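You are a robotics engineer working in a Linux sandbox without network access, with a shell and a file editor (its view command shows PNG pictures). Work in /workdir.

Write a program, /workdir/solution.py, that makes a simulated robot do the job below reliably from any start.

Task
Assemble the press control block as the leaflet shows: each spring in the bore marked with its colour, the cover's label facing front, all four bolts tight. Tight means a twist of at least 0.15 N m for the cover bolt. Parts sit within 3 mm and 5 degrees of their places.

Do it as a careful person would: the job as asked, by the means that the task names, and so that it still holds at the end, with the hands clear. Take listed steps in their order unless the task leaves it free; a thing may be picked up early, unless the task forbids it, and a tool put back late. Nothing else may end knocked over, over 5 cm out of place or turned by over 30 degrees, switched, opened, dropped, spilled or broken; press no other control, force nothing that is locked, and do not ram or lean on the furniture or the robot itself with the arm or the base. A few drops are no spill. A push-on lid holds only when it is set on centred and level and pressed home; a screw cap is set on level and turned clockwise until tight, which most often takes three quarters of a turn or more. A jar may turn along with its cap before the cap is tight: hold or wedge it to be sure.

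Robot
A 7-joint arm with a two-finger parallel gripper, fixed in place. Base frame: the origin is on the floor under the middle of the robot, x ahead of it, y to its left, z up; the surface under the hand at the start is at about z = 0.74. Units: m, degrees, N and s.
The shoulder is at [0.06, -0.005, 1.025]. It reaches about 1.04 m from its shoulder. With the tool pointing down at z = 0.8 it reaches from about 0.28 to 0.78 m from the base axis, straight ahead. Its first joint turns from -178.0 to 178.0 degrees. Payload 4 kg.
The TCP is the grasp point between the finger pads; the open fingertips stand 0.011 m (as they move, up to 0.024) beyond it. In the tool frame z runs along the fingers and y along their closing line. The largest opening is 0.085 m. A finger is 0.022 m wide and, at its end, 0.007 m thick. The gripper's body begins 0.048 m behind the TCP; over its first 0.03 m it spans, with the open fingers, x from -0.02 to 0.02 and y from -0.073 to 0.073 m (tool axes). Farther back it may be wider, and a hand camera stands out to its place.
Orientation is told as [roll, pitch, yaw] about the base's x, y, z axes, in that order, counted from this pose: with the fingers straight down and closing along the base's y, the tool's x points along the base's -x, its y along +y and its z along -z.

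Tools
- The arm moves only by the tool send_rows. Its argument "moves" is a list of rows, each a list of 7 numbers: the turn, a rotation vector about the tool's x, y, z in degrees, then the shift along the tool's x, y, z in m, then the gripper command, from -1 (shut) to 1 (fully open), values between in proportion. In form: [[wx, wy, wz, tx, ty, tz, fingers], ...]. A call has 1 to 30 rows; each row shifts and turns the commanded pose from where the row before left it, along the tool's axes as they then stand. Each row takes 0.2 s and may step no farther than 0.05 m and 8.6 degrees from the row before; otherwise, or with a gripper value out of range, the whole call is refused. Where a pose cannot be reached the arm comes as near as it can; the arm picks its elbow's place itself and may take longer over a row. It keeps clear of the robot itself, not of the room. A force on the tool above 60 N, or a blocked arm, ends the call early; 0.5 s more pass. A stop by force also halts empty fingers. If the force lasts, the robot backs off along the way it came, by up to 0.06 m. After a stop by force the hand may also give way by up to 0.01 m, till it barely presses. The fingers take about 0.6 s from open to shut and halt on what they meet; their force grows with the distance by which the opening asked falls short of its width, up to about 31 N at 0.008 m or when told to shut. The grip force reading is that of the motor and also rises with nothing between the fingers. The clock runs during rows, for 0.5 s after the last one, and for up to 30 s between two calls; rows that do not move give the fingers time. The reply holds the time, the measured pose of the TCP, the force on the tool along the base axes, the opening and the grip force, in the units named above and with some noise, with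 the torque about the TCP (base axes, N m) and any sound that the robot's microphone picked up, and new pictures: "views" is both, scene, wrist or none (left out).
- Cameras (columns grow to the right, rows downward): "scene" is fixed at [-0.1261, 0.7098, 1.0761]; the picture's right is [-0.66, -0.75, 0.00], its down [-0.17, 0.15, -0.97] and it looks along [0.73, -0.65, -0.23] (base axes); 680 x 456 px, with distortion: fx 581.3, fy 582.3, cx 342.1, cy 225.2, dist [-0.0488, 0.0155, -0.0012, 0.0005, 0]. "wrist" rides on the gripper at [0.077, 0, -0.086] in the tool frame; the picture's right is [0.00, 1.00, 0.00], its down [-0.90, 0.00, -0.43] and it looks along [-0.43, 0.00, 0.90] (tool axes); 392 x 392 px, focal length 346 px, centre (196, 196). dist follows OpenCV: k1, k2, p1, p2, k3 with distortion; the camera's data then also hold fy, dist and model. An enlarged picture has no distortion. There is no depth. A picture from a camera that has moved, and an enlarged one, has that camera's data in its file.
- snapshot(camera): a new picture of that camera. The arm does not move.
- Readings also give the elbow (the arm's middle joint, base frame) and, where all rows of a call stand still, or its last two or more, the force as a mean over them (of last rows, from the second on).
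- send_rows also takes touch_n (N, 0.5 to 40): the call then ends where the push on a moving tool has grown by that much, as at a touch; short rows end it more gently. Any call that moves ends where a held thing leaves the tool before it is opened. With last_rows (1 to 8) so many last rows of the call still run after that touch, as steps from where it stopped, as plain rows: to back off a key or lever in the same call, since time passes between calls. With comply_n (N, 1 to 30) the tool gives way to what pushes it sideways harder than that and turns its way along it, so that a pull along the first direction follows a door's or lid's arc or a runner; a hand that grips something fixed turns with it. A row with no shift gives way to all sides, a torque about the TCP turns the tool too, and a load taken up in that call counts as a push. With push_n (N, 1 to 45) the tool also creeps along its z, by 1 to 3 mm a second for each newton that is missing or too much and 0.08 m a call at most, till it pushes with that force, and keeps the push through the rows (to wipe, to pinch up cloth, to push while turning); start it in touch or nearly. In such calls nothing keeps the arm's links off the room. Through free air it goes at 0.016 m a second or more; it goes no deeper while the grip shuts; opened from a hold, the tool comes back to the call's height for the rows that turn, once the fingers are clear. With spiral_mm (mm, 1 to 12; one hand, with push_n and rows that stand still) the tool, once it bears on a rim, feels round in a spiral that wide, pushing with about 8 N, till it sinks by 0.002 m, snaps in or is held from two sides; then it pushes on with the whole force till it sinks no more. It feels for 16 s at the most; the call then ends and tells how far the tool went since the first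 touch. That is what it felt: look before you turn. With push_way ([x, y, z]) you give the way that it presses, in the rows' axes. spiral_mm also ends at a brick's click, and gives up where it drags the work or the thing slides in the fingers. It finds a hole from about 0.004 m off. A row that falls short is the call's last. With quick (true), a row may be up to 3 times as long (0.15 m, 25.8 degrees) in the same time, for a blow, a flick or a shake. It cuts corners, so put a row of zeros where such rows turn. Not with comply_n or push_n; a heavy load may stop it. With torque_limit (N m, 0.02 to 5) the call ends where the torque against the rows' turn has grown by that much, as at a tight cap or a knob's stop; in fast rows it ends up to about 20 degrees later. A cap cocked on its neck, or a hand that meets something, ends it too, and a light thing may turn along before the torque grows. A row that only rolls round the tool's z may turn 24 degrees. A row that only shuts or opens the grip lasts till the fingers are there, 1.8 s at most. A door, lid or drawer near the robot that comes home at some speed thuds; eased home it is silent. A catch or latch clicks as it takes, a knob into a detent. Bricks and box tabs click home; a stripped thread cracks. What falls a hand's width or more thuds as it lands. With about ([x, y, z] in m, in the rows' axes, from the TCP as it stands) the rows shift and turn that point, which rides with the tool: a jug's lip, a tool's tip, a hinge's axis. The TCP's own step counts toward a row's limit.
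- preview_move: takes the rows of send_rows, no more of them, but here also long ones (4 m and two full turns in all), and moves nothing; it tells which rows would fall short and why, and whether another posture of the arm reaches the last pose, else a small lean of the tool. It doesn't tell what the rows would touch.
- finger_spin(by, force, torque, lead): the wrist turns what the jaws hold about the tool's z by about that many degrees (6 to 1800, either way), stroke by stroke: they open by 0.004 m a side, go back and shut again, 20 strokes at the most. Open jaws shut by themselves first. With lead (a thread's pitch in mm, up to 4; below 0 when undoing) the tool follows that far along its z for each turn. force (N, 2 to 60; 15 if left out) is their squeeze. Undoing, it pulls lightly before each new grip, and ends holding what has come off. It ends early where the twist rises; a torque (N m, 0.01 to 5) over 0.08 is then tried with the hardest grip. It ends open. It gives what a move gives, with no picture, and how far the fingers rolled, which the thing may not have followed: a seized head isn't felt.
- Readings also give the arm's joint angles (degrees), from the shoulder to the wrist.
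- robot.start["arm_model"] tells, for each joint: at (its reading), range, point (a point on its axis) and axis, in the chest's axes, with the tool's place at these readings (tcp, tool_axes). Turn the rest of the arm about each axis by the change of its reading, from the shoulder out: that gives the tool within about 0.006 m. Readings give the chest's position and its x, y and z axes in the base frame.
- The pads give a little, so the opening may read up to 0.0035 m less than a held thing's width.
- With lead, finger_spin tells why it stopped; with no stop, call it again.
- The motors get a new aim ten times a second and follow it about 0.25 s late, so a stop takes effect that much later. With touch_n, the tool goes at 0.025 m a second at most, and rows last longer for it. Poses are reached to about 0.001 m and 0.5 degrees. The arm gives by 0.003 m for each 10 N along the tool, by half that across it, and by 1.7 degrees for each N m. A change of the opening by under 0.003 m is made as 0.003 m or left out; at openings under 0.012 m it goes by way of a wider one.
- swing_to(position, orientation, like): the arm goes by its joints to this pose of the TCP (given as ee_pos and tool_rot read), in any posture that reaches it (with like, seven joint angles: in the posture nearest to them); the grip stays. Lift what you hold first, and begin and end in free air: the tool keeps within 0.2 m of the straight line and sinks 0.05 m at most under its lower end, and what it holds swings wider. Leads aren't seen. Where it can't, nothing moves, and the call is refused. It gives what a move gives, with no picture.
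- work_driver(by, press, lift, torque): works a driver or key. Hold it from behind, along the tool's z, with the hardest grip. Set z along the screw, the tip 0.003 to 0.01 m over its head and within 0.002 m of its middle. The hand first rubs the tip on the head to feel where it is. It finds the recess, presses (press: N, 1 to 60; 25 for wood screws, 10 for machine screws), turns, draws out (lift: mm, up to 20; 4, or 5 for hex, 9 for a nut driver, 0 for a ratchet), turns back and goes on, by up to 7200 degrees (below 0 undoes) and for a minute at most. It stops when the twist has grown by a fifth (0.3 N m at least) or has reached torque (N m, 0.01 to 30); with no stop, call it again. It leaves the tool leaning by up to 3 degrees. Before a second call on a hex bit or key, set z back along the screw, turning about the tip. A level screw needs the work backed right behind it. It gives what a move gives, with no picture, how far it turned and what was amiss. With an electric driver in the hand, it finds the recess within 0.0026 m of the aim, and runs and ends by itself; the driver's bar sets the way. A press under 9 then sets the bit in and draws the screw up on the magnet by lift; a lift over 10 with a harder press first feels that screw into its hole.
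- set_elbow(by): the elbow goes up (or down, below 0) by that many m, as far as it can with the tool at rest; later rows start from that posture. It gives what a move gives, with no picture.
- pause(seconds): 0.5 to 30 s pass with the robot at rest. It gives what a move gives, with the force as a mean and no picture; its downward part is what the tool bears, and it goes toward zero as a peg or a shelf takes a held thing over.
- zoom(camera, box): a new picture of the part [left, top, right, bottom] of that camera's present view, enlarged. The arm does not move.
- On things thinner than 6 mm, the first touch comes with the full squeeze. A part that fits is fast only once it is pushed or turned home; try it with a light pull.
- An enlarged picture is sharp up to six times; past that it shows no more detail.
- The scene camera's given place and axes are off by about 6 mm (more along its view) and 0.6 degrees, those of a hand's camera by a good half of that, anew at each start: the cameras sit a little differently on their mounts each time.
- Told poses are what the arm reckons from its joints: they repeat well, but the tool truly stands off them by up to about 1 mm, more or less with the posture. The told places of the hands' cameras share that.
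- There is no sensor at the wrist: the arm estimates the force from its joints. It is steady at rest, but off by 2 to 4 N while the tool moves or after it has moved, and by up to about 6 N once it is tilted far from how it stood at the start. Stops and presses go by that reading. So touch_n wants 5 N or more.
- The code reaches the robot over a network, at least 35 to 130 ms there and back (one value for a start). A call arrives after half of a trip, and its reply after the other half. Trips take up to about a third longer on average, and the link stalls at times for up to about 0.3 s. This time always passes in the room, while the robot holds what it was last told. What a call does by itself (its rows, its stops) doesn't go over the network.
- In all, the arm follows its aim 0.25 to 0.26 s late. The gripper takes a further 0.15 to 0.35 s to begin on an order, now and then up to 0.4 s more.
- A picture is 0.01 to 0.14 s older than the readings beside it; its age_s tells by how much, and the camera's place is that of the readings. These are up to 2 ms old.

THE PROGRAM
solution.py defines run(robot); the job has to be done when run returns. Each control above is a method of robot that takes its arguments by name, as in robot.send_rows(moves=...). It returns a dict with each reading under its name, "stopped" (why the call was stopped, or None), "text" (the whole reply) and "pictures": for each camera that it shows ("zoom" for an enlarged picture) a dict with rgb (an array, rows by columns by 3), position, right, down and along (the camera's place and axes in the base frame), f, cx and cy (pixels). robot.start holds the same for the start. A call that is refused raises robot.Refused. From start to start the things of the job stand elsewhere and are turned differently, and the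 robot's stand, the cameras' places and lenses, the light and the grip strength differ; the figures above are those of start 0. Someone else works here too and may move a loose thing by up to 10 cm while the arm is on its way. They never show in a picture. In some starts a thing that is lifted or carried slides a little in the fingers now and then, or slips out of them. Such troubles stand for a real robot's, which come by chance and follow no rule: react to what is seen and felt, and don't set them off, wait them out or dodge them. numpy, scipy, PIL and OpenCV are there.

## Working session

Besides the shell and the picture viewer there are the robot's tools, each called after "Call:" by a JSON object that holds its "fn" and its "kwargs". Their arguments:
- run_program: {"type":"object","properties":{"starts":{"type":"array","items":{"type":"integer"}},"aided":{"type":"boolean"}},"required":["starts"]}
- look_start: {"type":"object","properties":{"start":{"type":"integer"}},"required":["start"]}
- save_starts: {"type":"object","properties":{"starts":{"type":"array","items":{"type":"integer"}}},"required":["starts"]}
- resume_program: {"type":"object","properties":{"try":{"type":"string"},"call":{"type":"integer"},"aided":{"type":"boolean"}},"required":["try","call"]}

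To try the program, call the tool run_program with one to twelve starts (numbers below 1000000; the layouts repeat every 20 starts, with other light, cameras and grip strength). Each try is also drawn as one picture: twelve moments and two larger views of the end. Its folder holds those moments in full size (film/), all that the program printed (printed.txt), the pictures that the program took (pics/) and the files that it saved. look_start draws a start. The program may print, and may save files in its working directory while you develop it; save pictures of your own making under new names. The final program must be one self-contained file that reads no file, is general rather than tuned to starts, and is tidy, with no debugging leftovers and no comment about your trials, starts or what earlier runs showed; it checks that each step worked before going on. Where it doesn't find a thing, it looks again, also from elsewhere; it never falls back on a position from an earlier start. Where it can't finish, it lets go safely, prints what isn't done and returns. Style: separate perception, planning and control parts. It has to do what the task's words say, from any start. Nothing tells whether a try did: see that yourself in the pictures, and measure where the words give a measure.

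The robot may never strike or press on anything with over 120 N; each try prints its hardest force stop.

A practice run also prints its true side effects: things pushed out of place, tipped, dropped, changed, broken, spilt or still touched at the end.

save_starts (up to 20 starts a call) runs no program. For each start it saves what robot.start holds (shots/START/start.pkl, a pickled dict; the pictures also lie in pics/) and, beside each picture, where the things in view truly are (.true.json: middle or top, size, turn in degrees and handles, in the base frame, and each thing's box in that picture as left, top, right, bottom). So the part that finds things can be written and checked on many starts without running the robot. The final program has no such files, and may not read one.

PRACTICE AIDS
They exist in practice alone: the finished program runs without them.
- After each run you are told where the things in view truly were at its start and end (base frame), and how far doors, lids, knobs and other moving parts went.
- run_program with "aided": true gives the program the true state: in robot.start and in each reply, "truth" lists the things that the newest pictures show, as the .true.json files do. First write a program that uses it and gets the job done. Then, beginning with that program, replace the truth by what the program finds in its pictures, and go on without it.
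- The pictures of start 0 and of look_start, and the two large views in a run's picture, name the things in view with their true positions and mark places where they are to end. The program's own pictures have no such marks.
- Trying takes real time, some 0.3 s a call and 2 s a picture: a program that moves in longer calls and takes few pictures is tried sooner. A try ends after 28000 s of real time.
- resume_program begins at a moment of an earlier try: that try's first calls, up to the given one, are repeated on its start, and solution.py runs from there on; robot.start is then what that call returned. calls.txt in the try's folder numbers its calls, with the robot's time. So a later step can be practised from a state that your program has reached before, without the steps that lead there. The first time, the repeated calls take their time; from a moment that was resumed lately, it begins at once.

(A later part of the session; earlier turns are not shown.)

```bash
cd /workdir; cat src/i_job.py; cat dev/h_drop.py dev/h_debug.py dev/build.py
```

```text
# ======================================================================================
# The job
# ======================================================================================

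TOUCH = 8.0
TIGHTENING_TORQUES = (0.25, 0.3)
ATTEMPTS = 5


@dataclass
class Load:
    """What the hand holds: its width, its spheres from its top, the grip and where it was taken."""
    width: float
    spheres: list
    grip: Grip
    home: np.ndarray
    heading: float


class Job:
    """Leads the arm through the leaflet's steps, and checks each of them."""

    def __init__(self, robot):
        self.arm = Arm(robot)
        self.bench = None
        self.load = None
        self.refuted = []
        self.stale = True

    # ---- Moving about ----

    def spheres(self):
        hand = hand_spheres(self.arm.opening)
        return np.vstack([hand, load_spheres(self.load.grip, self.load.spheres)]) if self.load else hand

    def travel(self, goal):
        *way, _ = plan_route(self.bench, self.arm.pose, goal, self.spheres())
        if way:
            self.arm.move(*way)
        self.arm.move(goal, rest=1)
        self.arm.settle(goal, tolerance=4 * MM)

    def view_from(self, pose):
        self.travel(pose)
        return self.arm.look()

    def rise(self):
        """Go up, over the leaflet's height."""
        pose = self.arm.pose
        self.arm.move(*climb(pose, NOMINAL_TABLE + 0.2, 0.62))
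        self.arm.move(*climb(self.arm.pose, NOMINAL_TABLE + 0.36, 0.55))

    # ---- Finding things ----

    def search_block(self):
        self.rise()
        for pose in search_poses():
            self.arm.move(pose, rest=1)
            view = self.arm.look()
            colour = table_colour(view)
            if colour is not None:
                self.arm.optics.table_rgb = view.table_rgb = colour
                if block := find_block(view, NOMINAL_TABLE + BLOCK_SIZE[2]):
                    return block
        raise Trouble("the block is not to be seen")

    def survey_views(self):
        views = []
        for pose in survey_poses(self.bench.block):
            self.arm.move(*sweep(self.arm.pose, pose), rest=1)
            views.append(self.arm.look())
        return views

    def explore(self):
        """Find the block, learn the camera's mount from it and take stock of the table."""
        self.bench = Bench(self.search_block())
        views = self.survey_views()
        self.bench.leaflet = find_leaflet(Chart(views, self.bench.block))
        poses = with_room(self.bench, calibration_poses(self.bench.block), self.spheres())
        result = calibrate([self.view_from(pose) for pose in poses], self.bench.block)
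        if len(poses) < 4 or not result:
            raise Trouble("the sightings of the block disagree")
        self.arm.optics.mount, self.bench.block = result
        for view in views:
            view.set_mount(self.arm.optics.mount)
        self.take_stock(views, least=0.45)

    def take_stock(self, views, least):
        self.bench = survey_bench(views, self.bench, least)
        self.bench.parts = [part for part in self.bench.parts if part.score > 0.6 or not any(
            part.kind is other.kind and flat_distance(part.top, other.top) < 5 * MM
            for other in self.refuted)]
        self.stale = False
        trace("stock", [(p.kind.name, np.round(p.top[:2], 3).tolist()) for p in self.bench.parts])

    def survey_again(self):
        self.rise()
        self.arm.open_to(FULL_OPENING)
        self.find_block_again()
        self.rise()
        self.take_stock(self.survey_views(), least=0.35)

    def find_block_again(self):
        """Look round the block's last place, and take on the place where it is now."""
        block, bench = self.bench.block, self.bench
        spots = [(0, 0), (-0.1, 0.1), (-0.1, -0.1), (0, 0.18), (0, -0.18), (0.1, 0)]
        poses = [overview(block.point(x + MARK_X, y), 0.36) for x, y in spots]
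        views = []
        for pose in with_room(bench, poses, self.spheres()):
            views.append(self.view_from(pose))
            found = block_under_cover(views[-1], block) if bench.covered else find_block(
                views[-1], block.origin[2])
            if found and found.bore_y == block.bore_y:
                trace("block", moved=(found.origin - block.origin) / MM, yaw=found.yaw - block.yaw)
                bench.block = replace(found, yaw=block.yaw + wrap(found.yaw - block.yaw))
                return
        raise Trouble("the block is not to be seen")

    def find_part(self, part, pose):
        """Pin the part down from the pose, or else from straight above."""
        self.travel(pose)
        top = locate_part(self.arm.look_closely(part.top, part.kind.radius + 0.012), part, 9 * MM)
        if top is None:
            for above in with_room(self.bench, [overview(part.top, 0.24)], self.spheres()):
                self.travel(above)
                top = locate_part(self.arm.look_closely(part.top, 0.035), part, 0.014)
        if top is None:
            self.bench.parts.remove(part)
            self.refuted.append(part)
            raise Trouble(f"the {part.kind.name} is not where it was")
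        part.top = top

    # ---- Handling ----

    def take(self, load, gap):
        """Come straight down on the thing, with a gap on either side, and grip it."""
        pose = load.grip.pose(load.home, load.heading)
        if self.arm.move(pose, touch_n=TOUCH):
            raise Trouble("the fingers met something on their way down")
        self.arm.settle(pose, tolerance=0.5 * MM)
        if not self.arm.grasp(load.width):
            self.arm.open_to(load.width + 2 * gap)
            raise Trouble("the fingers did not close on it")
        self.load = load
        trace("took", width=self.arm.opening * 1000)

    def let_go(self):
        self.arm.open_to(self.load.width + 2 * RELEASE_GAP)
        self.load = None

    def put_back(self):
        load = self.load
        self.travel(load.grip.pose(load.home + UP * 0.05, load.heading))
        self.arm.move(load.grip.pose(load.home, load.heading), touch_n=TOUCH)
        self.let_go()

    def sight_block(self, view):
        """Correct the block's place by its marks in the view; tells whether they were there."""
        block = self.bench.block
        marks = sight_marks(view, block, reach=3.5 * MM)
        if marks:
            shift = np.mean([place - block.mark(colour) for colour, place in marks.items()], axis=0)
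            trace("marks", n=len(marks), shift=shift / MM)
            block.origin = block.origin + shift
        return bool(marks)

    # ---- The round parts ----

    def fetch(self, seat):
        kind = seat.kind
        width = 2 * kind.radius
        plan = plan_transfer(self.bench, seat, [p for p in self.bench.parts if p.kind is kind])
        if not plan:
            raise Trouble(f"no {kind.name} is seen where the fingers have room")
        part, heading, grip = plan
        self.arm.fingers = self.arm.finger_command(width + 2 * FINGER_GAP)
        self.find_part(part, look_pose(self.bench, part, heading, grip))
        _, heading, grip = plan_transfer(self.bench, seat, [part]) or plan
        trace("plan", seat.name, lean=grip.lean, roll=heading - natural_heading(part.top), top=part.top * 1000)
        self.travel(look_pose(self.bench, part, heading, grip))
        self.bench.parts.remove(part)
        self.take(Load(width, part_spheres(kind), grip, part.top, heading), FINGER_GAP)

    def aim(self, seat):
        """Bring the held part over its hole; gives the heading and how far over the seat it is let go."""
        kind, load = seat.kind, self.load
        for _ in range(3):
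            block = self.bench.block
            placing = plan_placing(self.bench, seat, load.grip)
            if not placing:
                raise Trouble("the fingers have no room at its seat")
            heading, drop, _ = placing
            top = seat.hover(block)
            self.travel(load.grip.pose(top, heading))
            mouth = block.point(*seat.hole, kind.mouth)
            marks = [block.mark(colour) for colour in COLOURS if kind is not BOLT
                     and in_sight(self.arm.pose, load.width, block.mark(colour), MARK_RADIUS)]
            marks = sorted(marks, key=lambda mark: flat_distance(mark, mouth))[:1]
            view = self.arm.look_closely([top, mouth, *marks], kind.radius)
            pose = self.arm.pose
            measure_grip(view, pose, load.grip, top_outline(kind), flank_outline(
                kind, (view.place - load.grip.top(pose)) @ turn_z(pose.heading)))
            trace("HAND", kind.name, top=load.grip.top(pose) * 1000, heading=pose.heading)
            if kind is BOLT:
                seen = locate_hole(view, mouth)
                if seen is not None:
                    block.origin = block.origin + seen - mouth
                    return heading, drop
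            elif self.sight_block(view):
                return heading, drop
            self.find_block_again()
        raise Trouble("its hole is not to be seen")

    def insert(self, seat):
        kind, load = seat.kind, self.load
        for attempt in range(3):
            heading, drop = self.aim(seat)
            block = self.bench.block
            mouth = block.point(*seat.hole, kind.mouth + kind.length)
            self.arm.move(load.grip.pose(mouth + UP * 0.012, heading), rest=1)
            touched = self.arm.move(load.grip.pose(seat.top(block) + UP * drop, heading), touch_n=TOUCH)
            entry = mouth[2] - load.grip.top(self.arm.pose)[2]
            trace("insert", touched=touched, entry=entry / MM, drop=drop / MM, force=self.arm.reply["ft_force"])
            if entry > LEAST_ENTRY - 1.5 * MM:
                return self.let_go()
        raise Trouble("it does not go into its hole")

    def check_seated(self, seat):
        kind, top = seat.kind, seat.top(self.bench.block)
        pose = self.arm.pose
        self.arm.move(pose.moved(UP * 0.03), rest=1)
        height = seated_height(self.arm.look_closely(top, kind.radius + 0.012), kind, top)
        trace("SEAT", kind.name, top=top * 1000)

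    def fit_part(self, seat):
        self.fetch(seat)
        self.insert(seat)
        self.check_seated(seat)
        self.bench.filled.append(seat)

    # ---- The cover ----

    def read_label(self):
        """Turn the cover's frame so that the label is seen on its front."""
        cover, seen = self.bench.cover, []
        for _ in range(4):
            poses = [pose for pose in side_views(self.bench, cover) if not any(
                abs(wrap(bearing(pose.axes @ CAMERA_ALONG) - other)) < 80 for other in seen[-1:])]
            if not poses:
                break
            seen.append(bearing(poses[0].axes @ CAMERA_ALONG))
            view = self.view_from(poses[0])
            cover = locate_cover(view, cover, 8 * MM)
            if not cover:
                raise Trouble("the cover is not where it was")
            evidence = label_evidence([view], cover)
            trace("label", evidence=evidence)
            if abs(evidence) > 0.15:
                self.bench.cover = replace(cover, yaw=wrap(cover.yaw + 180 * (evidence < 0)))
                return
        raise Trouble("the cover's label is not to be seen")

    def fetch_cover(self):
        if not self.bench.cover:
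            raise Trouble("the cover is not to be seen")
        self.read_label()
        plan = plan_cover(self.bench)
        if not plan:
            raise Trouble("the fingers have no room at the cover")
        grip, turn, gap = plan
        cover = self.bench.cover
        self.arm.fingers = self.arm.finger_command(COVER_SIZE[0] + 2 * gap)
        view = self.view_from(unwound(grip.pose(cover.origin + UP * 0.06, cover.yaw + turn)))
        cover = locate_cover(view, cover, 6 * MM)
        if not cover:
            raise Trouble("the cover is not where it was")
        home = np.r_[cover.origin[:2], self.bench.block.table + COVER_SIZE[2]]
        pose = unwound(grip.pose(home, cover.yaw + turn))
        self.arm.move(pose.moved(UP * 0.04))
        self.bench.cover = None
        self.take(Load(COVER_SIZE[0], cover_spheres(), grip, home, pose.heading), gap)
        return turn

    def fit_cover(self):
        turn = self.fetch_cover()
        load = self.load
        for attempt in range(3):
            block = self.bench.block
            aside = unwound(load.grip.pose(block.point(0.04, 0, 0.04 + COVER_SIZE[2]), block.yaw + turn))
            view = self.view_from(aside)
            trace("HAND", "cover", top=load.grip.top(self.arm.pose) * 1000, heading=aside.heading)
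            measure_grip(view, self.arm.pose, load.grip, held_cover_outline(view, self.arm.pose, load.grip))
            if not self.sight_block(view):
                self.find_block_again()
                continue
            seat = self.bench.cover_seat.origin
            self.arm.move(load.grip.pose(seat + UP * 0.036, aside.heading), rest=1)
            self.arm.settle(load.grip.pose(seat + UP * 0.036, aside.heading))
            touched = self.arm.move(load.grip.pose(seat - UP * MM, aside.heading), touch_n=1.5 * TOUCH)
            left = load.grip.top(self.arm.pose)[2] - seat[2]
            trace("cover on", touched=touched, left=left / MM, force=self.arm.reply["ft_force"])
            if left < 3 * MM:
                break
        else:
            raise Trouble("the cover does not go on")
        self.let_go()
        self.arm.move(self.arm.pose.moved(UP * 0.06), rest=1)
        locate_cover(self.arm.look(), self.bench.cover_seat, 4 * MM)
        self.bench.covered = True

    # ---- The bolts ----

    def tighten(self, seat):
        block = self.bench.block
        grip = top_grip(2 * BOLT.radius, BOLT.grip_depth - 1.2 * MM, 0)
        top = seat.top(block)
        heading = natural_heading(top)
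        self.arm.fingers = self.arm.finger_command(2 * (BOLT.radius + FINGER_GAP))
        self.travel(grip.pose(top + UP * 0.03, heading))
        view = self.arm.look_closely(top, 0.02)
        height = seated_height(view, BOLT, top)
        trace("SEAT", "bolt", top=top * 1000)
        pose = grip.pose(top, heading)
        lowest = pose.place[2] - BOLT_THREAD - 0.6 * MM
        if self.arm.move(pose, touch_n=TOUCH):
            raise Trouble("the fingers met something on their way down")
        for torque in TIGHTENING_TORQUES:
            for _ in range(6):
                pose = replace(self.arm.pose.at_height(max(self.arm.place[2], lowest + 0.8 * MM)), lean=0)
                self.arm.settle(Pose(np.r_[top[:2], pose.place[2]], pose.heading))
                if self.arm.spin(360 * (self.arm.place[2] - lowest) / BOLT_PITCH, torque):
                    break
            else:
                raise Trouble("it does not come tight")
        self.arm.move(self.arm.pose.moved(UP * 0.03), rest=1)
        seated_height(self.arm.look_closely(top, 0.02), BOLT, top - UP * BOLT_THREAD)
        trace("SEAT", "tight bolt", top=top * 1000)

    # ---- The whole ----

    def recover(self):
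        if self.load:
            self.put_back()
        self.stale = True

    def attempt(self, name, step, *arguments):
        """Do the step; after a trouble, make all safe, look at the bench anew and try again."""
        for _ in range(ATTEMPTS):
            try:
                if self.stale and step != self.explore:
                    self.survey_again()
                step(*arguments)
                return True
            except Dropped as trouble:
                print(f"{name}: {trouble}")
                self.load = None
                self.stale = True
                trace("DROPPED")
            except Trouble as trouble:
                print(f"{name}: {trouble}")
                self.recover()
        return False

    def run(self):
        if not self.attempt("survey", self.explore):
            return
        steps = [(seat.name, self.fit_part, seat) for seat in assembly_seats(self.bench.block)]
        steps += [("cover", self.fit_cover)]
        steps += [(seat.name, self.fit_part, seat) for seat in bolt_seats()]
        steps += [(f"tightening {seat.name}", self.tighten, seat) for seat in bolt_seats()]
        while steps and self.attempt(*steps[0]):
            steps.pop(0)
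        self.rise()
        print("Not done: " + ", ".join(step[0] for step in steps) if steps else "The block is assembled.")


def run(robot):
    Job(robot).run()
import pickle
def _run(robot):
    job=Job(robot); arm=job.arm; job.explore(); rng=np.random.default_rng(int(abs(robot.start['pictures']['scene']['position'][0])*1e4))
    seats=assembly_seats(job.bench.block)+bolt_seats(); out={'drops':[],'survey':[],'close':[],'truth':[]}
    for i in (0,1,3,4,5,6,7,8,9,10,11,12,13,14):
        try: job.fetch(seats[i])
        except Trouble as e: _out('skip',e); arm.move(arm.pose.at_height(.9)); continue
        home=job.load.home; p=arm.pose; h=rng.uniform(.04,.13); out['drops'].append((seats[i].kind.name,home,h))
        try: arm.move(p.moved(UP*h+np.r_[rng.normal(0,.008,2),0]*(h>.08)))
        except Dropped: pass
        job.let_go()
    job.rise(); arm.open_to(FULL_OPENING)
    def keep(k,f,**a):
        r=f(camera='wrist',**a); out[k].append((list(r['pictures'].values())[0],arm.opening)); return r
    for pose in survey_poses(job.bench.block):
        arm.move(*sweep(arm.pose,pose),rest=1); r=keep('survey',robot.snapshot)
        for t in r['truth']:
            if not any(np.linalg.norm(np.subtract(u['centre'],t['centre']))<.004 for u in out['truth']): out['truth'].append(t)
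    out.update(optics=(arm.optics.mount,arm.optics.table_rgb),block=(job.bench.block.origin,job.bench.block.yaw,job.bench.block.bore_y),leaflet=(job.bench.leaflet.frame.origin,job.bench.leaflet.frame.yaw))
    pickle.dump(out,open('lying.pkl','wb'))
    def grab(t,tag):
        v=arm.look_closely(np.array(t['centre']),.04)
        out['close'].append((t,tag,dict(rgb=v.rgb.astype(np.uint8),f=v.focal,cx=v.centre[0],cy=v.centre[1],position=v.told_place,right=v.told_axes[:,0],down=v.told_axes[:,1],along=v.told_axes[:,2]),arm.opening)); return v
    for t in out['truth']:
        if not any(n in t['name'] for n in _NAME.values()) or t.get('tilt',0)<15: continue
        c=np.array(t['centre'])
        try:
            for pose in with_room(job.bench,[overview(c,.24)],job.spheres()):
                job.travel(pose); v=grab(t,'top')
                if not any(n in t['name'] for n in ('hollow','orifice','cage')): continue
                g=level_shifts(.032,.001); m=v.sample(v.shade('brass' if 'orif' in t['name'] else 'grey'),c+g)>.5
                if m.sum()<20: continue
                a=bearing(np.linalg.eigh(np.cov(g[m,:2].T))[1][:,1])
                for d in (0,180):
                    ps=[unwound(viewpoint(c,.24,a+d,0)),unwound(viewpoint(c,.24,a+d+180,52))]
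                    for pose in with_room(job.bench,[p for p in ps if workable(p,0)],job.spheres())[:1]:
                        job.travel(pose); grab(t,'end')
        except Trouble as e: _out('skip',e)
    pickle.dump(out,open('lying.pkl','wb'))
import time as _time, traceback as _tb
_S={'truth':[],'t':0,'n':0,'t0':_time.time()}
_NAME={'cage':'valve cage','poppet':'hollow poppet','dowel':'dowel pin','orifice':'brass orifice','bolt':'cover bolt','tight bolt':'cover bolt','cover':'control cover',**{f'{c} spring':f'{c} poppet spring' for c in COLOURS}}
_log=open('trace.txt','w')
def _out(*a):
    print('%.0f p%d'%(_S['t'],_S['n']),*a,file=_log,flush=True)
def trace(*words,**values):
    extra=''
    if words[0] in('HAND','SEAT') and _S['truth']:
        T=[t for t in _S['truth'] if _NAME[words[1]] in t['name']]
        if T:
            top=values['top']/1000; t=min(T,key=lambda t:np.linalg.norm(t['centre']-top))
            L=next((k.length for k in (CAGE,POPPET,DOWEL,ORIFICE,BOLT,*SPRINGS.values()) if words[1].endswith(k.name)),.032)
            d=(np.array(t['centre'])+UP*L/2-top)@turn_z(values.get('heading',0))*1000
            extra='TRUE d=%s tilt=%s yaw=%s'%(np.round(d,1).tolist(),t.get('tilt'),t.get('yaw'))
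    _out(*words,*['%s=%s'%(k,np.round(np.array(v,float),2).tolist()) for k,v in values.items()],extra)
class _Spy:
    def __init__(s,r): s.r=r; s.start=r.start; s.Refused=r.Refused
    def __getattr__(s,name):
        f=getattr(s.r,name)
        def call(**k):
            r=f(**k)
            if r.get('pictures'): _S['n']+=1; _S['truth']=r.get('truth') or []
            _S['t']=r.get('time',_S['t'])
            if r.get('stopped') and 'as was asked' not in r['stopped']: _out('STOP',name,r['stopped'],r.get('ee_pos'),r.get('grip_width'))
            for key in r:
                if 'sound' in key or 'heard' in key: _out('SOUND',key,r[key])
            return r
        return call
_run=run
_print=print
def print(*a,**k):
    if 'file' not in k: _out('PRINT',*a)
    _print(*a,**k)
def run(robot):
    try: _run(_Spy(robot))
    except Exception: _print(_tb.format_exc()[-900:]); _out(_tb.format_exc())
    _print('sim %.0f real %.0f pics %d'%(_S['t'],_time.time()-_S['t0'],_S['n']))
import glob,sys
src=''.join(open(f).read() for f in sorted(glob.glob('/workdir/src/*.py')))
open('/workdir/dev/main.py','w').write(src)
for h in sys.argv[1:]: src+='\n\n'+open(f'/workdir/dev/{h}.py').read()
open('/workdir/solution.py','w').write(src)
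```

Call:
{"fn": "run_program", "kwargs": {"starts": [4,5,6,7], "aided": true}}

```text
start 4: the program ran to its end; ended at 295 s after 223 calls; force stops 0; side effects: none; picture: runs/020_start4/film.png
truly, at the start (base frame, m): valve cage middle [0.577, 0.399, 0.767], turned 100.0 degrees; hollow poppet middle [0.718, 0.224, 0.767], turned 0.0 degrees; green poppet spring middle [0.655, 0.285, 0.766], turned -90.0 degrees; valve cage middle [0.763, 0.166, 0.767], turned -109.0 degrees; hollow poppet middle [0.434, 0.207, 0.767], turned 50.0 degrees; red poppet spring middle [0.655, 0.377, 0.766], turned -90.0 degrees; valve cage middle [0.805, 0.391, 0.767], turned -85.0 degrees; hollow poppet middle [0.746, 0.112, 0.767], turned -20.0 degrees; blue poppet spring middle [0.655, 0.331, 0.766], turned -90.0 degrees; dowel pin middle [0.485, -0.132, 0.755], turned 161.0 degrees; dowel pin middle [0.77, -0.204, 0.755], turned -71.0 degrees; blue control cover middle [0.602, -0.117, 0.756], turned -103.0 degrees; cover bolt middle [0.675, -0.21, 0.771], turned -90.0 degrees; cover bolt middle [0.675, -0.252, 0.771], turned -90.0 degrees; cover bolt middle [0.675, -0.294, 0.771], turned -90.0 degrees; cover bolt middle [0.675, -0.336, 0.771], turned -90.0 degrees
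truly, at the end (base frame, m): valve cage middle [0.576, 0.398, 0.767], turned 103.0 degrees; hollow poppet middle [0.717, 0.219, 0.767], turned -4.0 degrees; green poppet spring middle [0.661, 0.268, 0.765], turned 20.0 degrees; valve cage middle [0.772, 0.17, 0.767], turned -98.0 degrees; hollow poppet middle [0.439, 0.188, 0.767], turned 51.0 degrees; red poppet spring middle [0.614, 0.342, 0.746], turned 104.0 degrees; valve cage middle [0.805, 0.391, 0.767], turned -85.0 degrees; hollow poppet middle [0.744, 0.1, 0.767], turned 11.0 degrees; blue poppet spring middle [0.655, 0.331, 0.766], turned -73.0 degrees; dowel pin middle [0.46, -0.1, 0.745], turned 74.0 degrees; dowel pin middle [0.76, -0.201, 0.745], turned -119.0 degrees; brass orifice middle [0.704, 0.118, 0.746], turned -171.0 degrees; blue control cover middle [0.602, -0.117, 0.756], turned -103.0 degrees; cover bolt middle [0.675, -0.252, 0.771], turned -69.0 degrees; cover bolt middle [0.631, -0.321, 0.745], turned 170.0 degrees; cover bolt middle [0.675, -0.336, 0.771], turned -90.0 degrees
sim 295 real 346 pics 55

start 5: the program ran to its end; ended at 289 s after 221 calls; force stops 0; side effects: none; picture: runs/020_start5/film.png
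truly, at the start (base frame, m): valve cage middle [0.687, 0.406, 0.767], turned -149.0 degrees; hollow poppet middle [0.544, 0.595, 0.767], turned -139.0 degrees; green poppet spring middle [0.538, 0.254, 0.759], turned -110.0 degrees; valve cage middle [0.512, 0.523, 0.767], turned -61.0 degrees; hollow poppet middle [0.443, 0.126, 0.767], turned 120.0 degrees; red poppet spring middle [0.605, 0.377, 0.766], turned -90.0 degrees; valve cage middle [0.674, 0.284, 0.767], turned -93.0 degrees; hollow poppet middle [0.768, 0.463, 0.767], turned -158.0 degrees; blue poppet spring middle [0.605, 0.331, 0.766], turned -90.0 degrees; dowel pin middle [0.65, 0.002, 0.755], turned -107.0 degrees; dowel pin middle [0.613, -0.05, 0.755], turned -60.0 degrees; brass orifice middle [0.638, -0.377, 0.752], turned 131.0 degrees; blue control cover middle [0.438, -0.046, 0.756], turned -123.0 degrees; cover bolt middle [0.625, -0.21, 0.771], turned -90.0 degrees; cover bolt middle [0.625, -0.252, 0.771], turned -90.0 degrees; cover bolt middle [0.625, -0.294, 0.771], turned -90.0 degrees
truly, at the end (base frame, m): valve cage middle [0.687, 0.406, 0.767], turned -149.0 degrees; hollow poppet middle [0.547, 0.601, 0.767], turned -159.0 degrees; green poppet spring middle [0.517, 0.275, 0.746], turned -135.0 degrees; valve cage middle [0.553, 0.522, 0.756], turned -112.0 degrees; hollow poppet middle [0.443, 0.127, 0.767], turned 134.0 degrees; red poppet spring middle [0.597, 0.363, 0.778], turned -103.0 degrees; valve cage middle [0.673, 0.283, 0.767], turned -98.0 degrees; blue poppet spring middle [0.614, 0.342, 0.778], turned -95.0 degrees; brass orifice middle [0.625, -0.398, 0.746], turned 154.0 degrees; blue control cover middle [0.438, -0.046, 0.756], turned -123.0 degrees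; cover bolt middle [0.625, -0.21, 0.771], turned -90.0 degrees; cover bolt middle [0.57, -0.23, 0.745], turned -118.0 degrees; cover bolt middle [0.636, -0.286, 0.79], turned -63.0 degrees; cover bolt middle [0.628, -0.349, 0.79], turned -87.0 degrees; red hex key middle [0.535, -0.31, 0.785], turned -90.0 degrees; steel press block middle [0.58, 0.1, 0.768], turned -90.0 degrees
sim 289 real 340 pics 56

start 6: the program ran to its end; ended at 293 s after 227 calls; force stops 0; side effects: none; picture: runs/020_start6/film.png
truly, at the start (base frame, m): valve cage middle [0.407, 0.229, 0.767], turned 117.0 degrees; hollow poppet middle [0.499, 0.453, 0.767], turned 177.0 degrees; green poppet spring middle [0.67, 0.181, 0.759], turned -107.0 degrees; valve cage middle [0.38, 0.425, 0.767], turned -97.0 degrees; hollow poppet middle [0.558, 0.258, 0.767], turned 51.0 degrees; red poppet spring middle [0.605, 0.327, 0.766], turned -90.0 degrees; valve cage middle [0.683, 0.286, 0.767], turned -138.0 degrees; hollow poppet middle [0.654, 0.517, 0.767], turned 85.0 degrees; blue poppet spring middle [0.605, 0.281, 0.766], turned -90.0 degrees; dowel pin middle [0.721, -0.32, 0.755], turned -54.0 degrees; dowel pin middle [0.67, 0.149, 0.755], turned 125.0 degrees; brass orifice middle [0.682, -0.037, 0.752], turned 113.0 degrees; blue control cover middle [0.516, -0.163, 0.756], turned 95.0 degrees; cover bolt middle [0.625, -0.26, 0.771], turned -90.0 degrees; cover bolt middle [0.625, -0.302, 0.771], turned -90.0 degrees; cover bolt middle [0.625, -0.344, 0.771], turned -90.0 degrees
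truly, at the end (base frame, m): valve cage middle [0.407, 0.229, 0.767], turned 111.0 degrees; green poppet spring middle [0.672, 0.203, 0.746], turned -167.0 degrees; valve cage middle [0.38, 0.425, 0.767], turned -97.0 degrees; valve cage middle [0.683, 0.286, 0.767], turned -138.0 degrees; hollow poppet middle [0.654, 0.517, 0.767], turned 83.0 degrees; dowel pin middle [0.724, -0.301, 0.745], turned -38.0 degrees; dowel pin middle [0.655, 0.178, 0.745], turned 44.0 degrees; brass orifice middle [0.664, -0.029, 0.746], turned 65.0 degrees; blue control cover middle [0.516, -0.163, 0.756], turned 95.0 degrees; cover bolt middle [0.625, -0.26, 0.771], turned -74.0 degrees; cover bolt middle [0.625, -0.302, 0.771], turned -90.0 degrees; cover bolt middle [0.542, -0.301, 0.745], turned -60.0 degrees; cover bolt middle [0.699, -0.344, 0.745], turned -28.0 degrees; red hex key middle [0.535, -0.36, 0.785], turned -90.0 degrees; steel press block middle [0.58, 0.05, 0.768], turned -90.0 degrees
sim 293 real 347 pics 57

start 7: the program ran to its end; ended at 286 s after 223 calls; force stops 0; side effects: none; picture: runs/020_start7/film.png
truly, at the start (base frame, m): valve cage middle [0.451, 0.154, 0.767], turned 176.0 degrees; hollow poppet middle [0.445, 0.226, 0.767], turned -38.0 degrees; green poppet spring middle [0.605, 0.285, 0.766], turned -90.0 degrees; valve cage middle [0.685, 0.273, 0.767], turned 15.0 degrees; hollow poppet middle [0.692, 0.215, 0.767], turned 8.0 degrees; red poppet spring middle [0.605, 0.377, 0.766], turned -90.0 degrees; valve cage middle [0.447, 0.298, 0.767], turned 36.0 degrees; hollow poppet middle [0.674, 0.115, 0.767], turned -88.0 degrees; blue poppet spring middle [0.605, 0.331, 0.766], turned -90.0 degrees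; dowel pin middle [0.476, -0.084, 0.755], turned 34.0 degrees; dowel pin middle [0.452, -0.015, 0.755], turned 103.0 degrees; brass orifice middle [0.651, -0.083, 0.752], turned -115.0 degrees; blue control cover middle [0.561, -0.128, 0.756], turned -93.0 degrees; cover bolt middle [0.625, -0.21, 0.771], turned -90.0 degrees; cover bolt middle [0.625, -0.252, 0.771], turned -90.0 degrees; cover bolt middle [0.625, -0.294, 0.771], turned -90.0 degrees
truly, at the end (base frame, m): valve cage middle [0.451, 0.154, 0.767], turned 179.0 degrees; hollow poppet middle [0.444, 0.226, 0.767], turned -25.0 degrees; green poppet spring middle [0.656, 0.26, 0.746], turned -140.0 degrees; valve cage middle [0.685, 0.273, 0.767], turned 15.0 degrees; hollow poppet middle [0.691, 0.215, 0.767], turned -20.0 degrees; red poppet spring middle [0.602, 0.38, 0.771], turned -107.0 degrees; valve cage middle [0.446, 0.298, 0.767], turned 35.0 degrees; hollow poppet middle [0.673, 0.108, 0.767], turned -109.0 degrees; blue poppet spring middle [0.621, 0.33, 0.778], turned -94.0 degrees; dowel pin middle [0.475, -0.092, 0.745], turned -5.0 degrees; dowel pin middle [0.448, -0.03, 0.745], turned 179.0 degrees; blue control cover middle [0.561, -0.128, 0.756], turned -93.0 degrees; cover bolt middle [0.625, -0.21, 0.771], turned -90.0 degrees; cover bolt middle [0.678, -0.233, 0.745], turned 84.0 degrees; cover bolt middle [0.625, -0.294, 0.771], turned -102.0 degrees; cover bolt middle [0.688, -0.342, 0.745], turned -128.0 degrees
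sim 286 real 335 pics 53
```

```bash
cd /workdir; cat src/c_block.py src/d_survey.py src/e_close.py
```

```text
# ---- The block and the camera's mount ----

@dataclass
class Block(Frame):
    """The block's frame, with the place along it of each colour's bore."""
    bore_y: dict

    @property
    def table(self):
        return float(self.origin[2] - BLOCK_SIZE[2])

    @property
    def solid(self):
        return Prism(self, tuple(BLOCK_SIZE[:2] / 2))

    def mark(self, colour):
        return self.point(MARK_X, self.bore_y[colour])


def find_marks(view, level, tolerance):
    """The round colour marks that could lie at this height, as (colour, place)."""
    marks = []
    for colour in COLOURS:
        mask = (view.shade(colour) * view.clear > 0.35).astype(np.uint8)
        for rim in cv2.findContours(mask, cv2.RETR_EXTERNAL, cv2.CHAIN_APPROX_NONE)[0]:
            rim = rim[:, 0]
            if len(rim) < 8 or rim.min() < 1 or rim.max() > len(mask) - 2:
                continue
            points = view.on_level(rim, level)
            moments = cv2.moments((points[:, :2] - points[0, :2]).astype(np.float32) / MM)
            if moments["m00"] <= 0:
                continue
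            place = points[0] + np.array([moments["m10"], moments["m01"], 0]) / moments["m00"] * MM
            pixel = view.pixel_size(place)
            radii = np.linalg.norm(points - place, axis=1) + pixel / 2
            if (abs(radii.mean() - MARK_RADIUS) < tolerance * MARK_RADIUS + pixel / 2
                    and radii.std() < 0.06 * MARK_RADIUS + 0.3 * pixel):
                marks.append((colour, place))
    return marks


def find_block(view, level):
    """The block, from its three marks in a row and the bores behind them; None if unseen."""
    marks = find_marks(view, level, tolerance=0.4)
    for first, middle, last in permutations(marks, 3):
        span = first[1] - last[1]
        if (len({first[0], middle[0], last[0]}) < 3
                or abs(np.linalg.norm(span) / (2 * BORE_PITCH) - 1) > 0.12
                or np.linalg.norm(last[1] + span / 2 - middle[1]) > 3 * MM):
            continue
        yaw = wrap(bearing(span) - 90)
        block = Block(middle[1] - turn_z(yaw) @ (MARK_X, 0, 0), yaw,
                      {first[0]: BORE_PITCH, middle[0]: 0.0, last[0]: -BORE_PITCH})
        behind, before = (np.array([block.point(MARK_X + x, y) for y in np.linspace(-0.09, 0.09, 30)
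                                    for x in side * np.array([0.012, 0.02, 0.05, 0.065])])
                          for side in (1, -1))
        table = view.shade("table")
        if view.sample(table, behind).mean() < 0.25 < view.sample(table, before).mean():
            return block
    return None


def sight_marks(view, block, reach):
    """Where the view shows the block's marks, if within `reach` of their places."""
    return {colour: locate(view, arc(MARK_RADIUS), place, MM)[0]
            for colour, place in find_marks(view, block.origin[2], tolerance=0.2)
            if flat_distance(place, block.mark(colour)) < reach}


def calibrate(views, block):
    """The camera's mount and the block's frame that agree with all sightings of the marks."""
    sightings = [(view, colour, view.project(place)) for view in views
                 for colour, place in sight_marks(view, block, reach=0.03).items()]
    if len({id(view) for view, _, _ in sightings}) < 0.7 * len(views):
        return None
    spread = np.array([5 * MM] * 3 + [0.008] * 3 + [0.03] * 3 + [5.0])

    def solution(scaled):
        values = scaled * spread
        return values[:6], replace(block, origin=block.origin + values[6:9],
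                                   yaw=block.yaw + values[9])

    def misfit(scaled):
        mount, placed = solution(scaled)
        for view in views:
            view.set_mount(mount)
        gaps = [(view.project(placed.mark(colour)) - pixel) * view.pixel_size(placed.mark(colour))
                for view, colour, pixel in sightings]
        return np.r_[np.ravel(gaps) / (0.3 * MM), scaled]

    fit = least_squares(misfit, np.zeros(10), loss="soft_l1", f_scale=2.0)
    if np.median(np.abs(fit.fun[:-10])) > 2.5:
        return None
    return solution(fit.x)


# ---- The survey of the bench ----

@dataclass
class Bench:
    """What stands on the table, and what has been put into the block."""
    block: Block
    leaflet: Leaflet = None
    cover: Frame = None
    fixtures: list = field(default_factory=list)
    parts: list = field(default_factory=list)
    filled: list = field(default_factory=list)
    covered: bool = False

    @property
    def cover_seat(self):
        return Frame(self.block.point(0, 0, COVER_SIZE[2]), self.block.yaw)

    def solids(self):
        cover = self.cover_seat if self.covered else self.cover
        parts = self.parts + [Part(seat.kind, seat.top(self.block)) for seat in self.filled]
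        things = [self.block.solid, self.leaflet, cover and cover_solid(cover)]
        return [thing for thing in things if thing] + self.fixtures + [p.solid for p in parts]


def disc(radius):
    """A round filter kernel with a radius in cells."""
    ticks = np.arange(-np.ceil(radius), np.ceil(radius) + 1)
    return np.clip(radius + 0.5 - np.hypot(*np.meshgrid(ticks, ticks)), 0, 1).astype(np.float32)


class Chart:
    """Lays views over one another on level planes. A thing is sharp only at its own height."""

    HALF, CELL = np.array([0.4, 0.64]), 1.5 * MM

    def __init__(self, views, block):
        self.views = views
        self.table = block.table
        self.corner = Frame(block.point(*-self.HALF, -BLOCK_SIZE[2]), block.yaw)
        self.size = tuple(int(cells) for cells in 2 * self.HALF / self.CELL)
        self.clear = [view.clear for view in views]
        self.bare = self.mean("table", 0, unseen=0.5)
        self.clear = [view.clear * self.over_table(view) for view in views]

    def over_table(self, view):
        """One where the view looks at the table's top or at what stands on it."""
        bare = cv2.erode((self.bare > 0.9).astype(np.uint8), np.ones((7, 7), np.uint8))
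        rim = max(cv2.findContours(bare, cv2.RETR_EXTERNAL, cv2.CHAIN_APPROX_SIMPLE)[0],
                  key=cv2.contourArea)
        beyond = np.ones_like(view.clear)
        view.blot(beyond, np.array([self.place(cell, 0) for cell in cv2.convexHull(rim)[:, 0]]))
        return 1 - beyond

    def place(self, cell, height):
        return self.corner.point(cell[0] * self.CELL, cell[1] * self.CELL, height)

    def lay(self, view, image, height):
        lens = np.array([[view.focal, 0, view.centre[0] - 0.5],
                         [0, view.focal, view.centre[1] - 0.5], [0, 0, 1]])
        plane = np.c_[turn_z(self.corner.yaw)[:, :2] * self.CELL,
                      self.place((0, 0), height) - view.place]
        return cv2.warpPerspective(image, lens @ view.axes.T @ plane, self.size,
                                   flags=cv2.INTER_LINEAR | cv2.WARP_INVERSE_MAP)

    def sums(self, look, height, hiding=()):
        """The summed look at that height, and how many views see each cell past `hiding`."""
        total, count = 0, 0
        for view, clear in zip(self.views, self.clear):
            clear = clear.copy()
            for solid in hiding:
                view.blot(clear, solid.corners(self.table, 2 * MM))
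            total += self.lay(view, view.shade(look) * clear, height)
            count += self.lay(view, clear, height)
        return total, count

    def mean(self, look, height, unseen=0.0):
        total, count = self.sums(look, height)
        return np.where(count > 0.5, total / np.maximum(count, 0.5), unseen).astype(np.float32)

    def erase(self, image, solid, margin):
        """Clear the solid's footprint from the chart."""
        cells = self.corner.local(solid.corners(self.table, margin))[:, :2] / self.CELL
        cv2.fillConvexPoly(image, cv2.convexHull(cells.round().astype(np.int32)), 0)

    def boxes(self, mask, height, narrowest):
        """The upright boxes around the mask's patches, each with its longer side along y."""
        kernel = (disc(narrowest / 2 / self.CELL) > 0.5).astype(np.uint8)
        mask = cv2.morphologyEx(mask.astype(np.uint8), cv2.MORPH_OPEN, kernel)
        for rim in cv2.findContours(mask, cv2.RETR_EXTERNAL, cv2.CHAIN_APPROX_SIMPLE)[0]:
            middle, (across, along), angle = cv2.minAreaRect(rim)
            if across > along:
                across, along, angle = along, across, angle + 90
            yield Prism(Frame(self.place(middle, height), self.corner.yaw + angle),
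                        ((across + 1) * self.CELL / 2, (along + 1) * self.CELL / 2))

    def spots(self, look, height, radius, hiding):
        """How much each cell looks like the middle of a round top of that radius."""
        total, count = self.sums(look, height, hiding)
        inner, outer = disc(radius / self.CELL), disc((radius + 5 * MM) / self.CELL)
        gap = disc((radius + 1.5 * MM) / self.CELL)
        ring = outer - np.pad(gap, (len(outer) - len(gap)) // 2)
        within, around = (cv2.filter2D(total, -1, kernel) / np.maximum(
            cv2.filter2D(count, -1, kernel), 0.9 * kernel.sum()) for kernel in (inner, ring))
        return (within - around) * (cv2.filter2D(count, -1, ring) > 0.8 * ring.sum())


def find_leaflet(chart):
    """The leaflet, from the straight foot of the large patch that hides the table."""
    cell = 4 * chart.CELL
    hidden = cv2.resize(1 - chart.bare, None, fx=0.25, fy=0.25, interpolation=cv2.INTER_AREA)
    width, best = round(LEAFLET_WIDTH / cell), (0.55, None)
    pattern = np.zeros((width + 9 - width % 2, 27), np.float32)
    pattern[:, 11:13] = -1 / (2 * width)
    pattern[:, 13:] = -0.3 / (14 * 8)
    pattern[4:-4, 13:] = 1 / (14 * width)
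    for angle in np.arange(-45, 45, 0.5):
        turn = cv2.getRotationMatrix2D((hidden.shape[1] / 2, hidden.shape[0] / 2), angle, 1)
        turned = cv2.warpAffine(hidden, turn, hidden.shape[::-1], borderValue=0.5)
        _, score, _, foot = cv2.minMaxLoc(cv2.filter2D(turned, -1, pattern))
        if score > best[0]:
            foot = cv2.invertAffineTransform(turn) @ (foot[0] - 0.5, foot[1], 1)
            best = score, Leaflet(Frame(chart.place(4 * foot + 1.5, 0), chart.corner.yaw + angle))
    return best[1]


def cover_outline():
    x, y = COVER_SIZE[:2] / 2
    corners = [(-x, -y, 0), (x, -y, 0), (x, y, 0), (-x, y, 0)]
    return joined([arc(COVER_HOLE_RADIUS, (*hole, 0), count=20) for hole in BOLT_HOLES]
                  + [line(corners[i - 1], corners[i], (30, 12)[i % 2]) for i in range(4)])


def label_evidence(views, cover):
    """Above zero if the label is on the frame's front, below zero if it is on its back."""
    evidence = 0.0
    for view, side in product(views, (1, -1)):
        middle, flanks = (np.array([cover.point(-side * COVER_SIZE[0] / 2, y * MM, z * MM)
                                    for y in places for z in (-13, -16, -19)])
                          for places in (range(-30, 31, 4), (-80, -72, -64, 64, 72, 80)))
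        facing = unit(view.place - middle.mean(axis=0)) @ turn_z(cover.yaw) @ (-side, 0, 0)
        if (facing > 0.15 and view.sample(view.clear, middle).min() > 0.9
                and view.sample(view.shade("blue"), flanks).mean() > 0.4):
            white = 1 - view.sample(view.shade("blue"), middle).mean()
            evidence += side * facing * np.clip(4 * (white - 0.3), -1, 1)
    return evidence


def find_cover(chart, blocked):
    """The cover's frame, turned so that the label is most likely on its front."""
    blue = chart.mean("blue", COVER_SIZE[2])
    for solid in blocked:
        chart.erase(blue, solid, 0.0)
    for box in chart.boxes(cv2.blur(blue, (3, 3)) > 0.7, COVER_SIZE[2], narrowest=0.018):
        if np.all(np.abs(2 * np.array(box.half) - COVER_SIZE[:2]) < (0.012, 0.02)):
            cover = box.frame
            return replace(cover, yaw=wrap(cover.yaw + 180 * (label_evidence(chart.views, cover) < 0)))
    return None


def find_fixtures(chart, blocked):
    """The white racks, the key's stand and the key's red handle."""
    height = RACK_SIZES[:, 2].mean()
    white, red = chart.mean("white", height), chart.mean("red", KEY_HEIGHT - 9 * MM)
    for solid in blocked:
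        chart.erase(white, solid, 8 * MM)
        chart.erase(red, solid, 4 * MM)
    white = cv2.morphologyEx(white, cv2.MORPH_CLOSE, np.ones((13, 13), np.uint8))
    fixtures = []
    for box in chart.boxes(white > 0.6, height, narrowest=0.027):
        if box.half[0] < 0.035 and box.half[1] > 0.1:
            size = min(RACK_SIZES, key=lambda size: abs(size[1] - 2 * box.half[1]))
            if abs(size[1] - 2 * box.half[1]) > 7 * MM:
                size = np.r_[2 * np.array(box.half), RACK_SIZES[:, 2].max()]
            fixtures.append(standing_box(box.frame, size, chart.table))
    for handle in chart.boxes(red > 0.7, KEY_HEIGHT, narrowest=0.008):
        if handle.half[1] > 0.022:
            fixtures += [replace(handle, radius=MM),
                         standing_box(handle.frame, KEY_STAND_SIZE, chart.table)]
    return fixtures


def find_parts(chart, bench, blocked, least):
    """The round parts that stand on the table or in a rack, the likeliest first."""
    racks = [solid for solid in bench.fixtures if solid.half[1] > 0.1]
    blocked = blocked + [solid for solid in bench.fixtures if solid.half[1] <= 0.1]
    tall = [solid for solid in (bench.block.solid, bench.leaflet) if solid]
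    scores = {}
    for kind, height, weight in [(CAGE, 54, 1.15), (POPPET, 54, 1.0), (DOWEL, 30, 1.0),
                                 (ORIFICE, 24, 1.4), (BOLT, 58, 1.35),
                                 *((spring, 35, 1.3) for spring in SPRINGS.values())]:
        hiding = tall + racks * (kind.look == "grey")
        scores[kind] = weight * chart.spots(kind.look, height * MM, kind.radius, hiding)
        for solid in blocked + racks * (not kind.raised):
            chart.erase(scores[kind], solid, 0.6 * kind.radius)
    parts = []
    while True:
        kind = max(scores, key=lambda kind: scores[kind].max())
        _, best, _, cell = cv2.minMaxLoc(scores[kind])
        if best < least:
            return parts
        place = chart.place(cell, kind.length)
        racked = any(rack.beside(place) < -10 * MM for rack in racks)
        part = Part(kind, place + UP * kind.raised * racked)
        real = racked or kind is not BOLT
        for other in scores if real else [kind]:
            chart.erase(scores[other], part.solid, other.radius)
        if real:
            part.score = best
            parts.append(part)


def survey_bench(views, known, least):
    """The bench with everything that the views show around the block."""
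    chart = Chart(views, known.block)
    bench = replace(known, leaflet=find_leaflet(chart) or known.leaflet)
    blocked = [bench.block.solid]
    if bench.leaflet:
        foot = bench.leaflet.frame
        blocked.append(Prism(replace(foot, origin=foot.point(LEAFLET_DEPTH, 0)),
                             (LEAFLET_DEPTH, LEAFLET_WIDTH / 2)))
    bench.cover = None if bench.covered else find_cover(chart, blocked)
    if bench.cover:
        blocked.append(cover_solid(bench.cover))
    bench.fixtures = find_fixtures(chart, blocked)
    bench.parts = find_parts(chart, bench, blocked, least)
    return bench


# ---- Close looks ----

SURE_FIT = 0.5


def top_outline(kind):
    return joined(arc(radius, (0, 0, z), count=36) for radius, z in kind.rings)


def locate_part(view, part, reach):
    """The part's top, if the part stands within `reach` of where it was last seen."""
    kind = part.kind
    top, share = locate(view, top_outline(kind), part.top, reach)
    face = top + arc(0.75 * kind.radius).points
    painted = kind.look not in PAINTS or view.sample(view.shade(kind.look), face).mean() > 0.3
    trace("locate", kind.name, share=share, moved=(top - part.top) / MM, painted=painted)
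    return top if share > SURE_FIT and painted else None


def seated_height(view, kind, hole):
    """How far over the given place the top of a part in that hole is; None if there is none."""
    outline = top_outline(kind)
    step = 1.5 * view.pixel_size(hole)
    beside = unit(np.cross(UP, view.place - hole))
    shifts = np.array([beside * aside + UP * z for aside in np.arange(-1.5 * MM, 1.6 * MM, step)
                       for z in np.arange(-8 * MM, 40 * MM, 1.5 * step)])
    rough = shifts[np.argmax(shift_scores(view, outline.placed(hole), shifts))]
    shift, share = fit_outline([view], lambda shift: outline.placed(hole + shift),
                               rough, (0.3 * MM, 0.3 * MM, 2 * MM))
    trace("seated", kind.name, share=share, shift=shift / MM)
    return shift[2] if share > 0.8 * SURE_FIT else None


def locate_cover(view, cover, reach):
    """The cover's frame, if the cover lies within `reach` of the given one."""
    outline = cover_outline()
    outline = outline.only(view.sample(
        view.clear, outline.placed(cover.origin, turn_z(cover.yaw)).points) > 0.9)
    if len(outline.points) < 40:
        return None
    shifts = level_shifts(reach, 1.5 * view.pixel_size(cover.origin))
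    yaws = cover.yaw + np.arange(-2.5, 2.6, 0.5)
    scores = [shift_scores(view, outline.placed(cover.origin, turn_z(yaw)), shifts) for yaw in yaws]
    yaw, shift = np.unravel_index(np.argmax(scores), np.shape(scores))
    values, share = fit_outline([view], lambda v: outline.placed(v[:3], turn_z(v[3])),
                                (*cover.origin + shifts[shift], yaws[yaw]), (MM, MM, 2 * MM, 1))
    trace("cover", share=share, moved=(values[:3] - cover.origin) / MM, yaw=values[3] - cover.yaw)
    return Frame(values[:3], values[3]) if share > SURE_FIT else None


def block_under_cover(view, block):
    """The block, from the cover that lies on it; None if unseen."""
    level = block.origin[2] + COVER_SIZE[2]
    mask = (cv2.blur(view.shade("blue") * view.clear, (3, 3)) > 0.6).astype(np.uint8)
    for rim in cv2.findContours(mask, cv2.RETR_EXTERNAL, cv2.CHAIN_APPROX_SIMPLE)[0]:
        points = view.on_level(rim[:, 0], level)[:, :2].astype(np.float32)
        middle, (across, along), angle = cv2.minAreaRect(points)
        if across > along:
            across, along, angle = along, across, angle + 90
        if np.all(np.abs(np.array([across, along]) - COVER_SIZE[:2]) < 0.02):
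            yaw = block.yaw + wrap(2 * (angle - block.yaw)) / 2
            cover = locate_cover(view, Frame(np.r_[middle, level], yaw), 0.012)
            if cover and abs(cover.origin[2] - level) < 0.012:
                return replace(block, origin=np.r_[cover.origin[:2], block.origin[2]], yaw=cover.yaw)
    return None


def held_cover_outline(view, pose, grip):
    """What the camera sees of the held cover's top, in level axes turned by the heading."""
    outline = cover_outline().placed(np.zeros(3), turn_z(90))
    points = outline.placed(grip.top(pose), turn_z(pose.heading)).points
    return outline.only(view.sample(view.clear, points) > 0.9)


def locate_hole(view, near):
    """The mouth of the cover's bolt hole near that place, if it is seen."""
    mouth, share = locate(view, arc(COVER_HOLE_RADIUS), near, 3 * MM)
    trace("hole", share=share, moved=(mouth - near) / MM)
    return mouth if share > SURE_FIT else None


def flank_outline(kind, camera):
    """The foot and the sides of an upright part, as a camera at that place from its top sees them."""
    radius, away = kind.foot_radius, np.hypot(*camera[:2])
    if away < radius + 4 * MM:
        return None
    graze, foot = np.degrees(np.arccos(radius / away)), 0.7 * MM - kind.length
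    outline = arc(radius, (0, 0, foot), bearing(camera), 1.6 * graze, count=60)
    for side in (1, -1):
        x, y, _ = turn_z(bearing(camera) + side * graze) @ (radius, 0, 0)
        outline += line((x, y, -kind.grip_depth - 4 * MM), (x, y, foot), 8)
    return outline


def measure_grip(view, pose, grip, face, flank=None):
    """How the held thing now sits in the hand; None if it isn't seen there.

    `face` and `flank` outline its top and its lower part, in level axes turned by the heading.
    The thing can only slide in the plane of the pads and tilt about their closing line.
    """
    top, axes = grip.top(pose), turn_z(pose.heading)
    whole = face + flank if flank else face

    def placed(outline, values):
        return outline.placed(top + axes @ values[:3],
                              axes @ turn_y(pose.lean - grip.lean + values[3]))

    def search(reach, sinks, sides, tilts):
        step = 1.5 * view.pixel_size(top)
        shifts = np.array(list(product(np.arange(-reach, reach, step), sides, sinks)))
        scores = [shift_scores(view, placed(face, (0, 0, 0, tilt)), shifts @ axes.T) for tilt in tilts]
        tilt, shift = np.unravel_index(np.argmax(scores), np.shape(scores))
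        values = np.r_[shifts[shift], tilts[tilt]]
        if flank:
            tilts = np.arange(min(tilts) - 2, max(tilts) + 2, 0.25)
            values[3] = max(tilts, key=lambda tilt: shift_scores(
                view, placed(whole, (*values[:3], tilt)), np.zeros((1, 3)))[0])
        return fit_outline([view], lambda values: placed(whole, values), values,
                           (MM, MM, 0.5 * MM, 1))

    values, share = search(1.5 * MM, (0,), np.arange(-4, 5) * 0.2 * MM, (0,))
    first = share
    if share < 0.75:
        slid = search(9 * MM, np.arange(-13, 4) * MM, (values[1],),
                      np.arange(-24, 25, 4.0) if flank else np.arange(-12, 13, 1.5))
        if slid[1] > share + 0.08:
            values, share = slid
    trace("grip", first=first, share=share, shift=values[:3] / MM, tilt=values[3])
    if share < 0.7 * SURE_FIT:
        return None
    lean = grip.lean - values[3]
    return Grip(lean, turn_y(lean - pose.lean) @ ((top - pose.place) @ axes + values[:3]))
```

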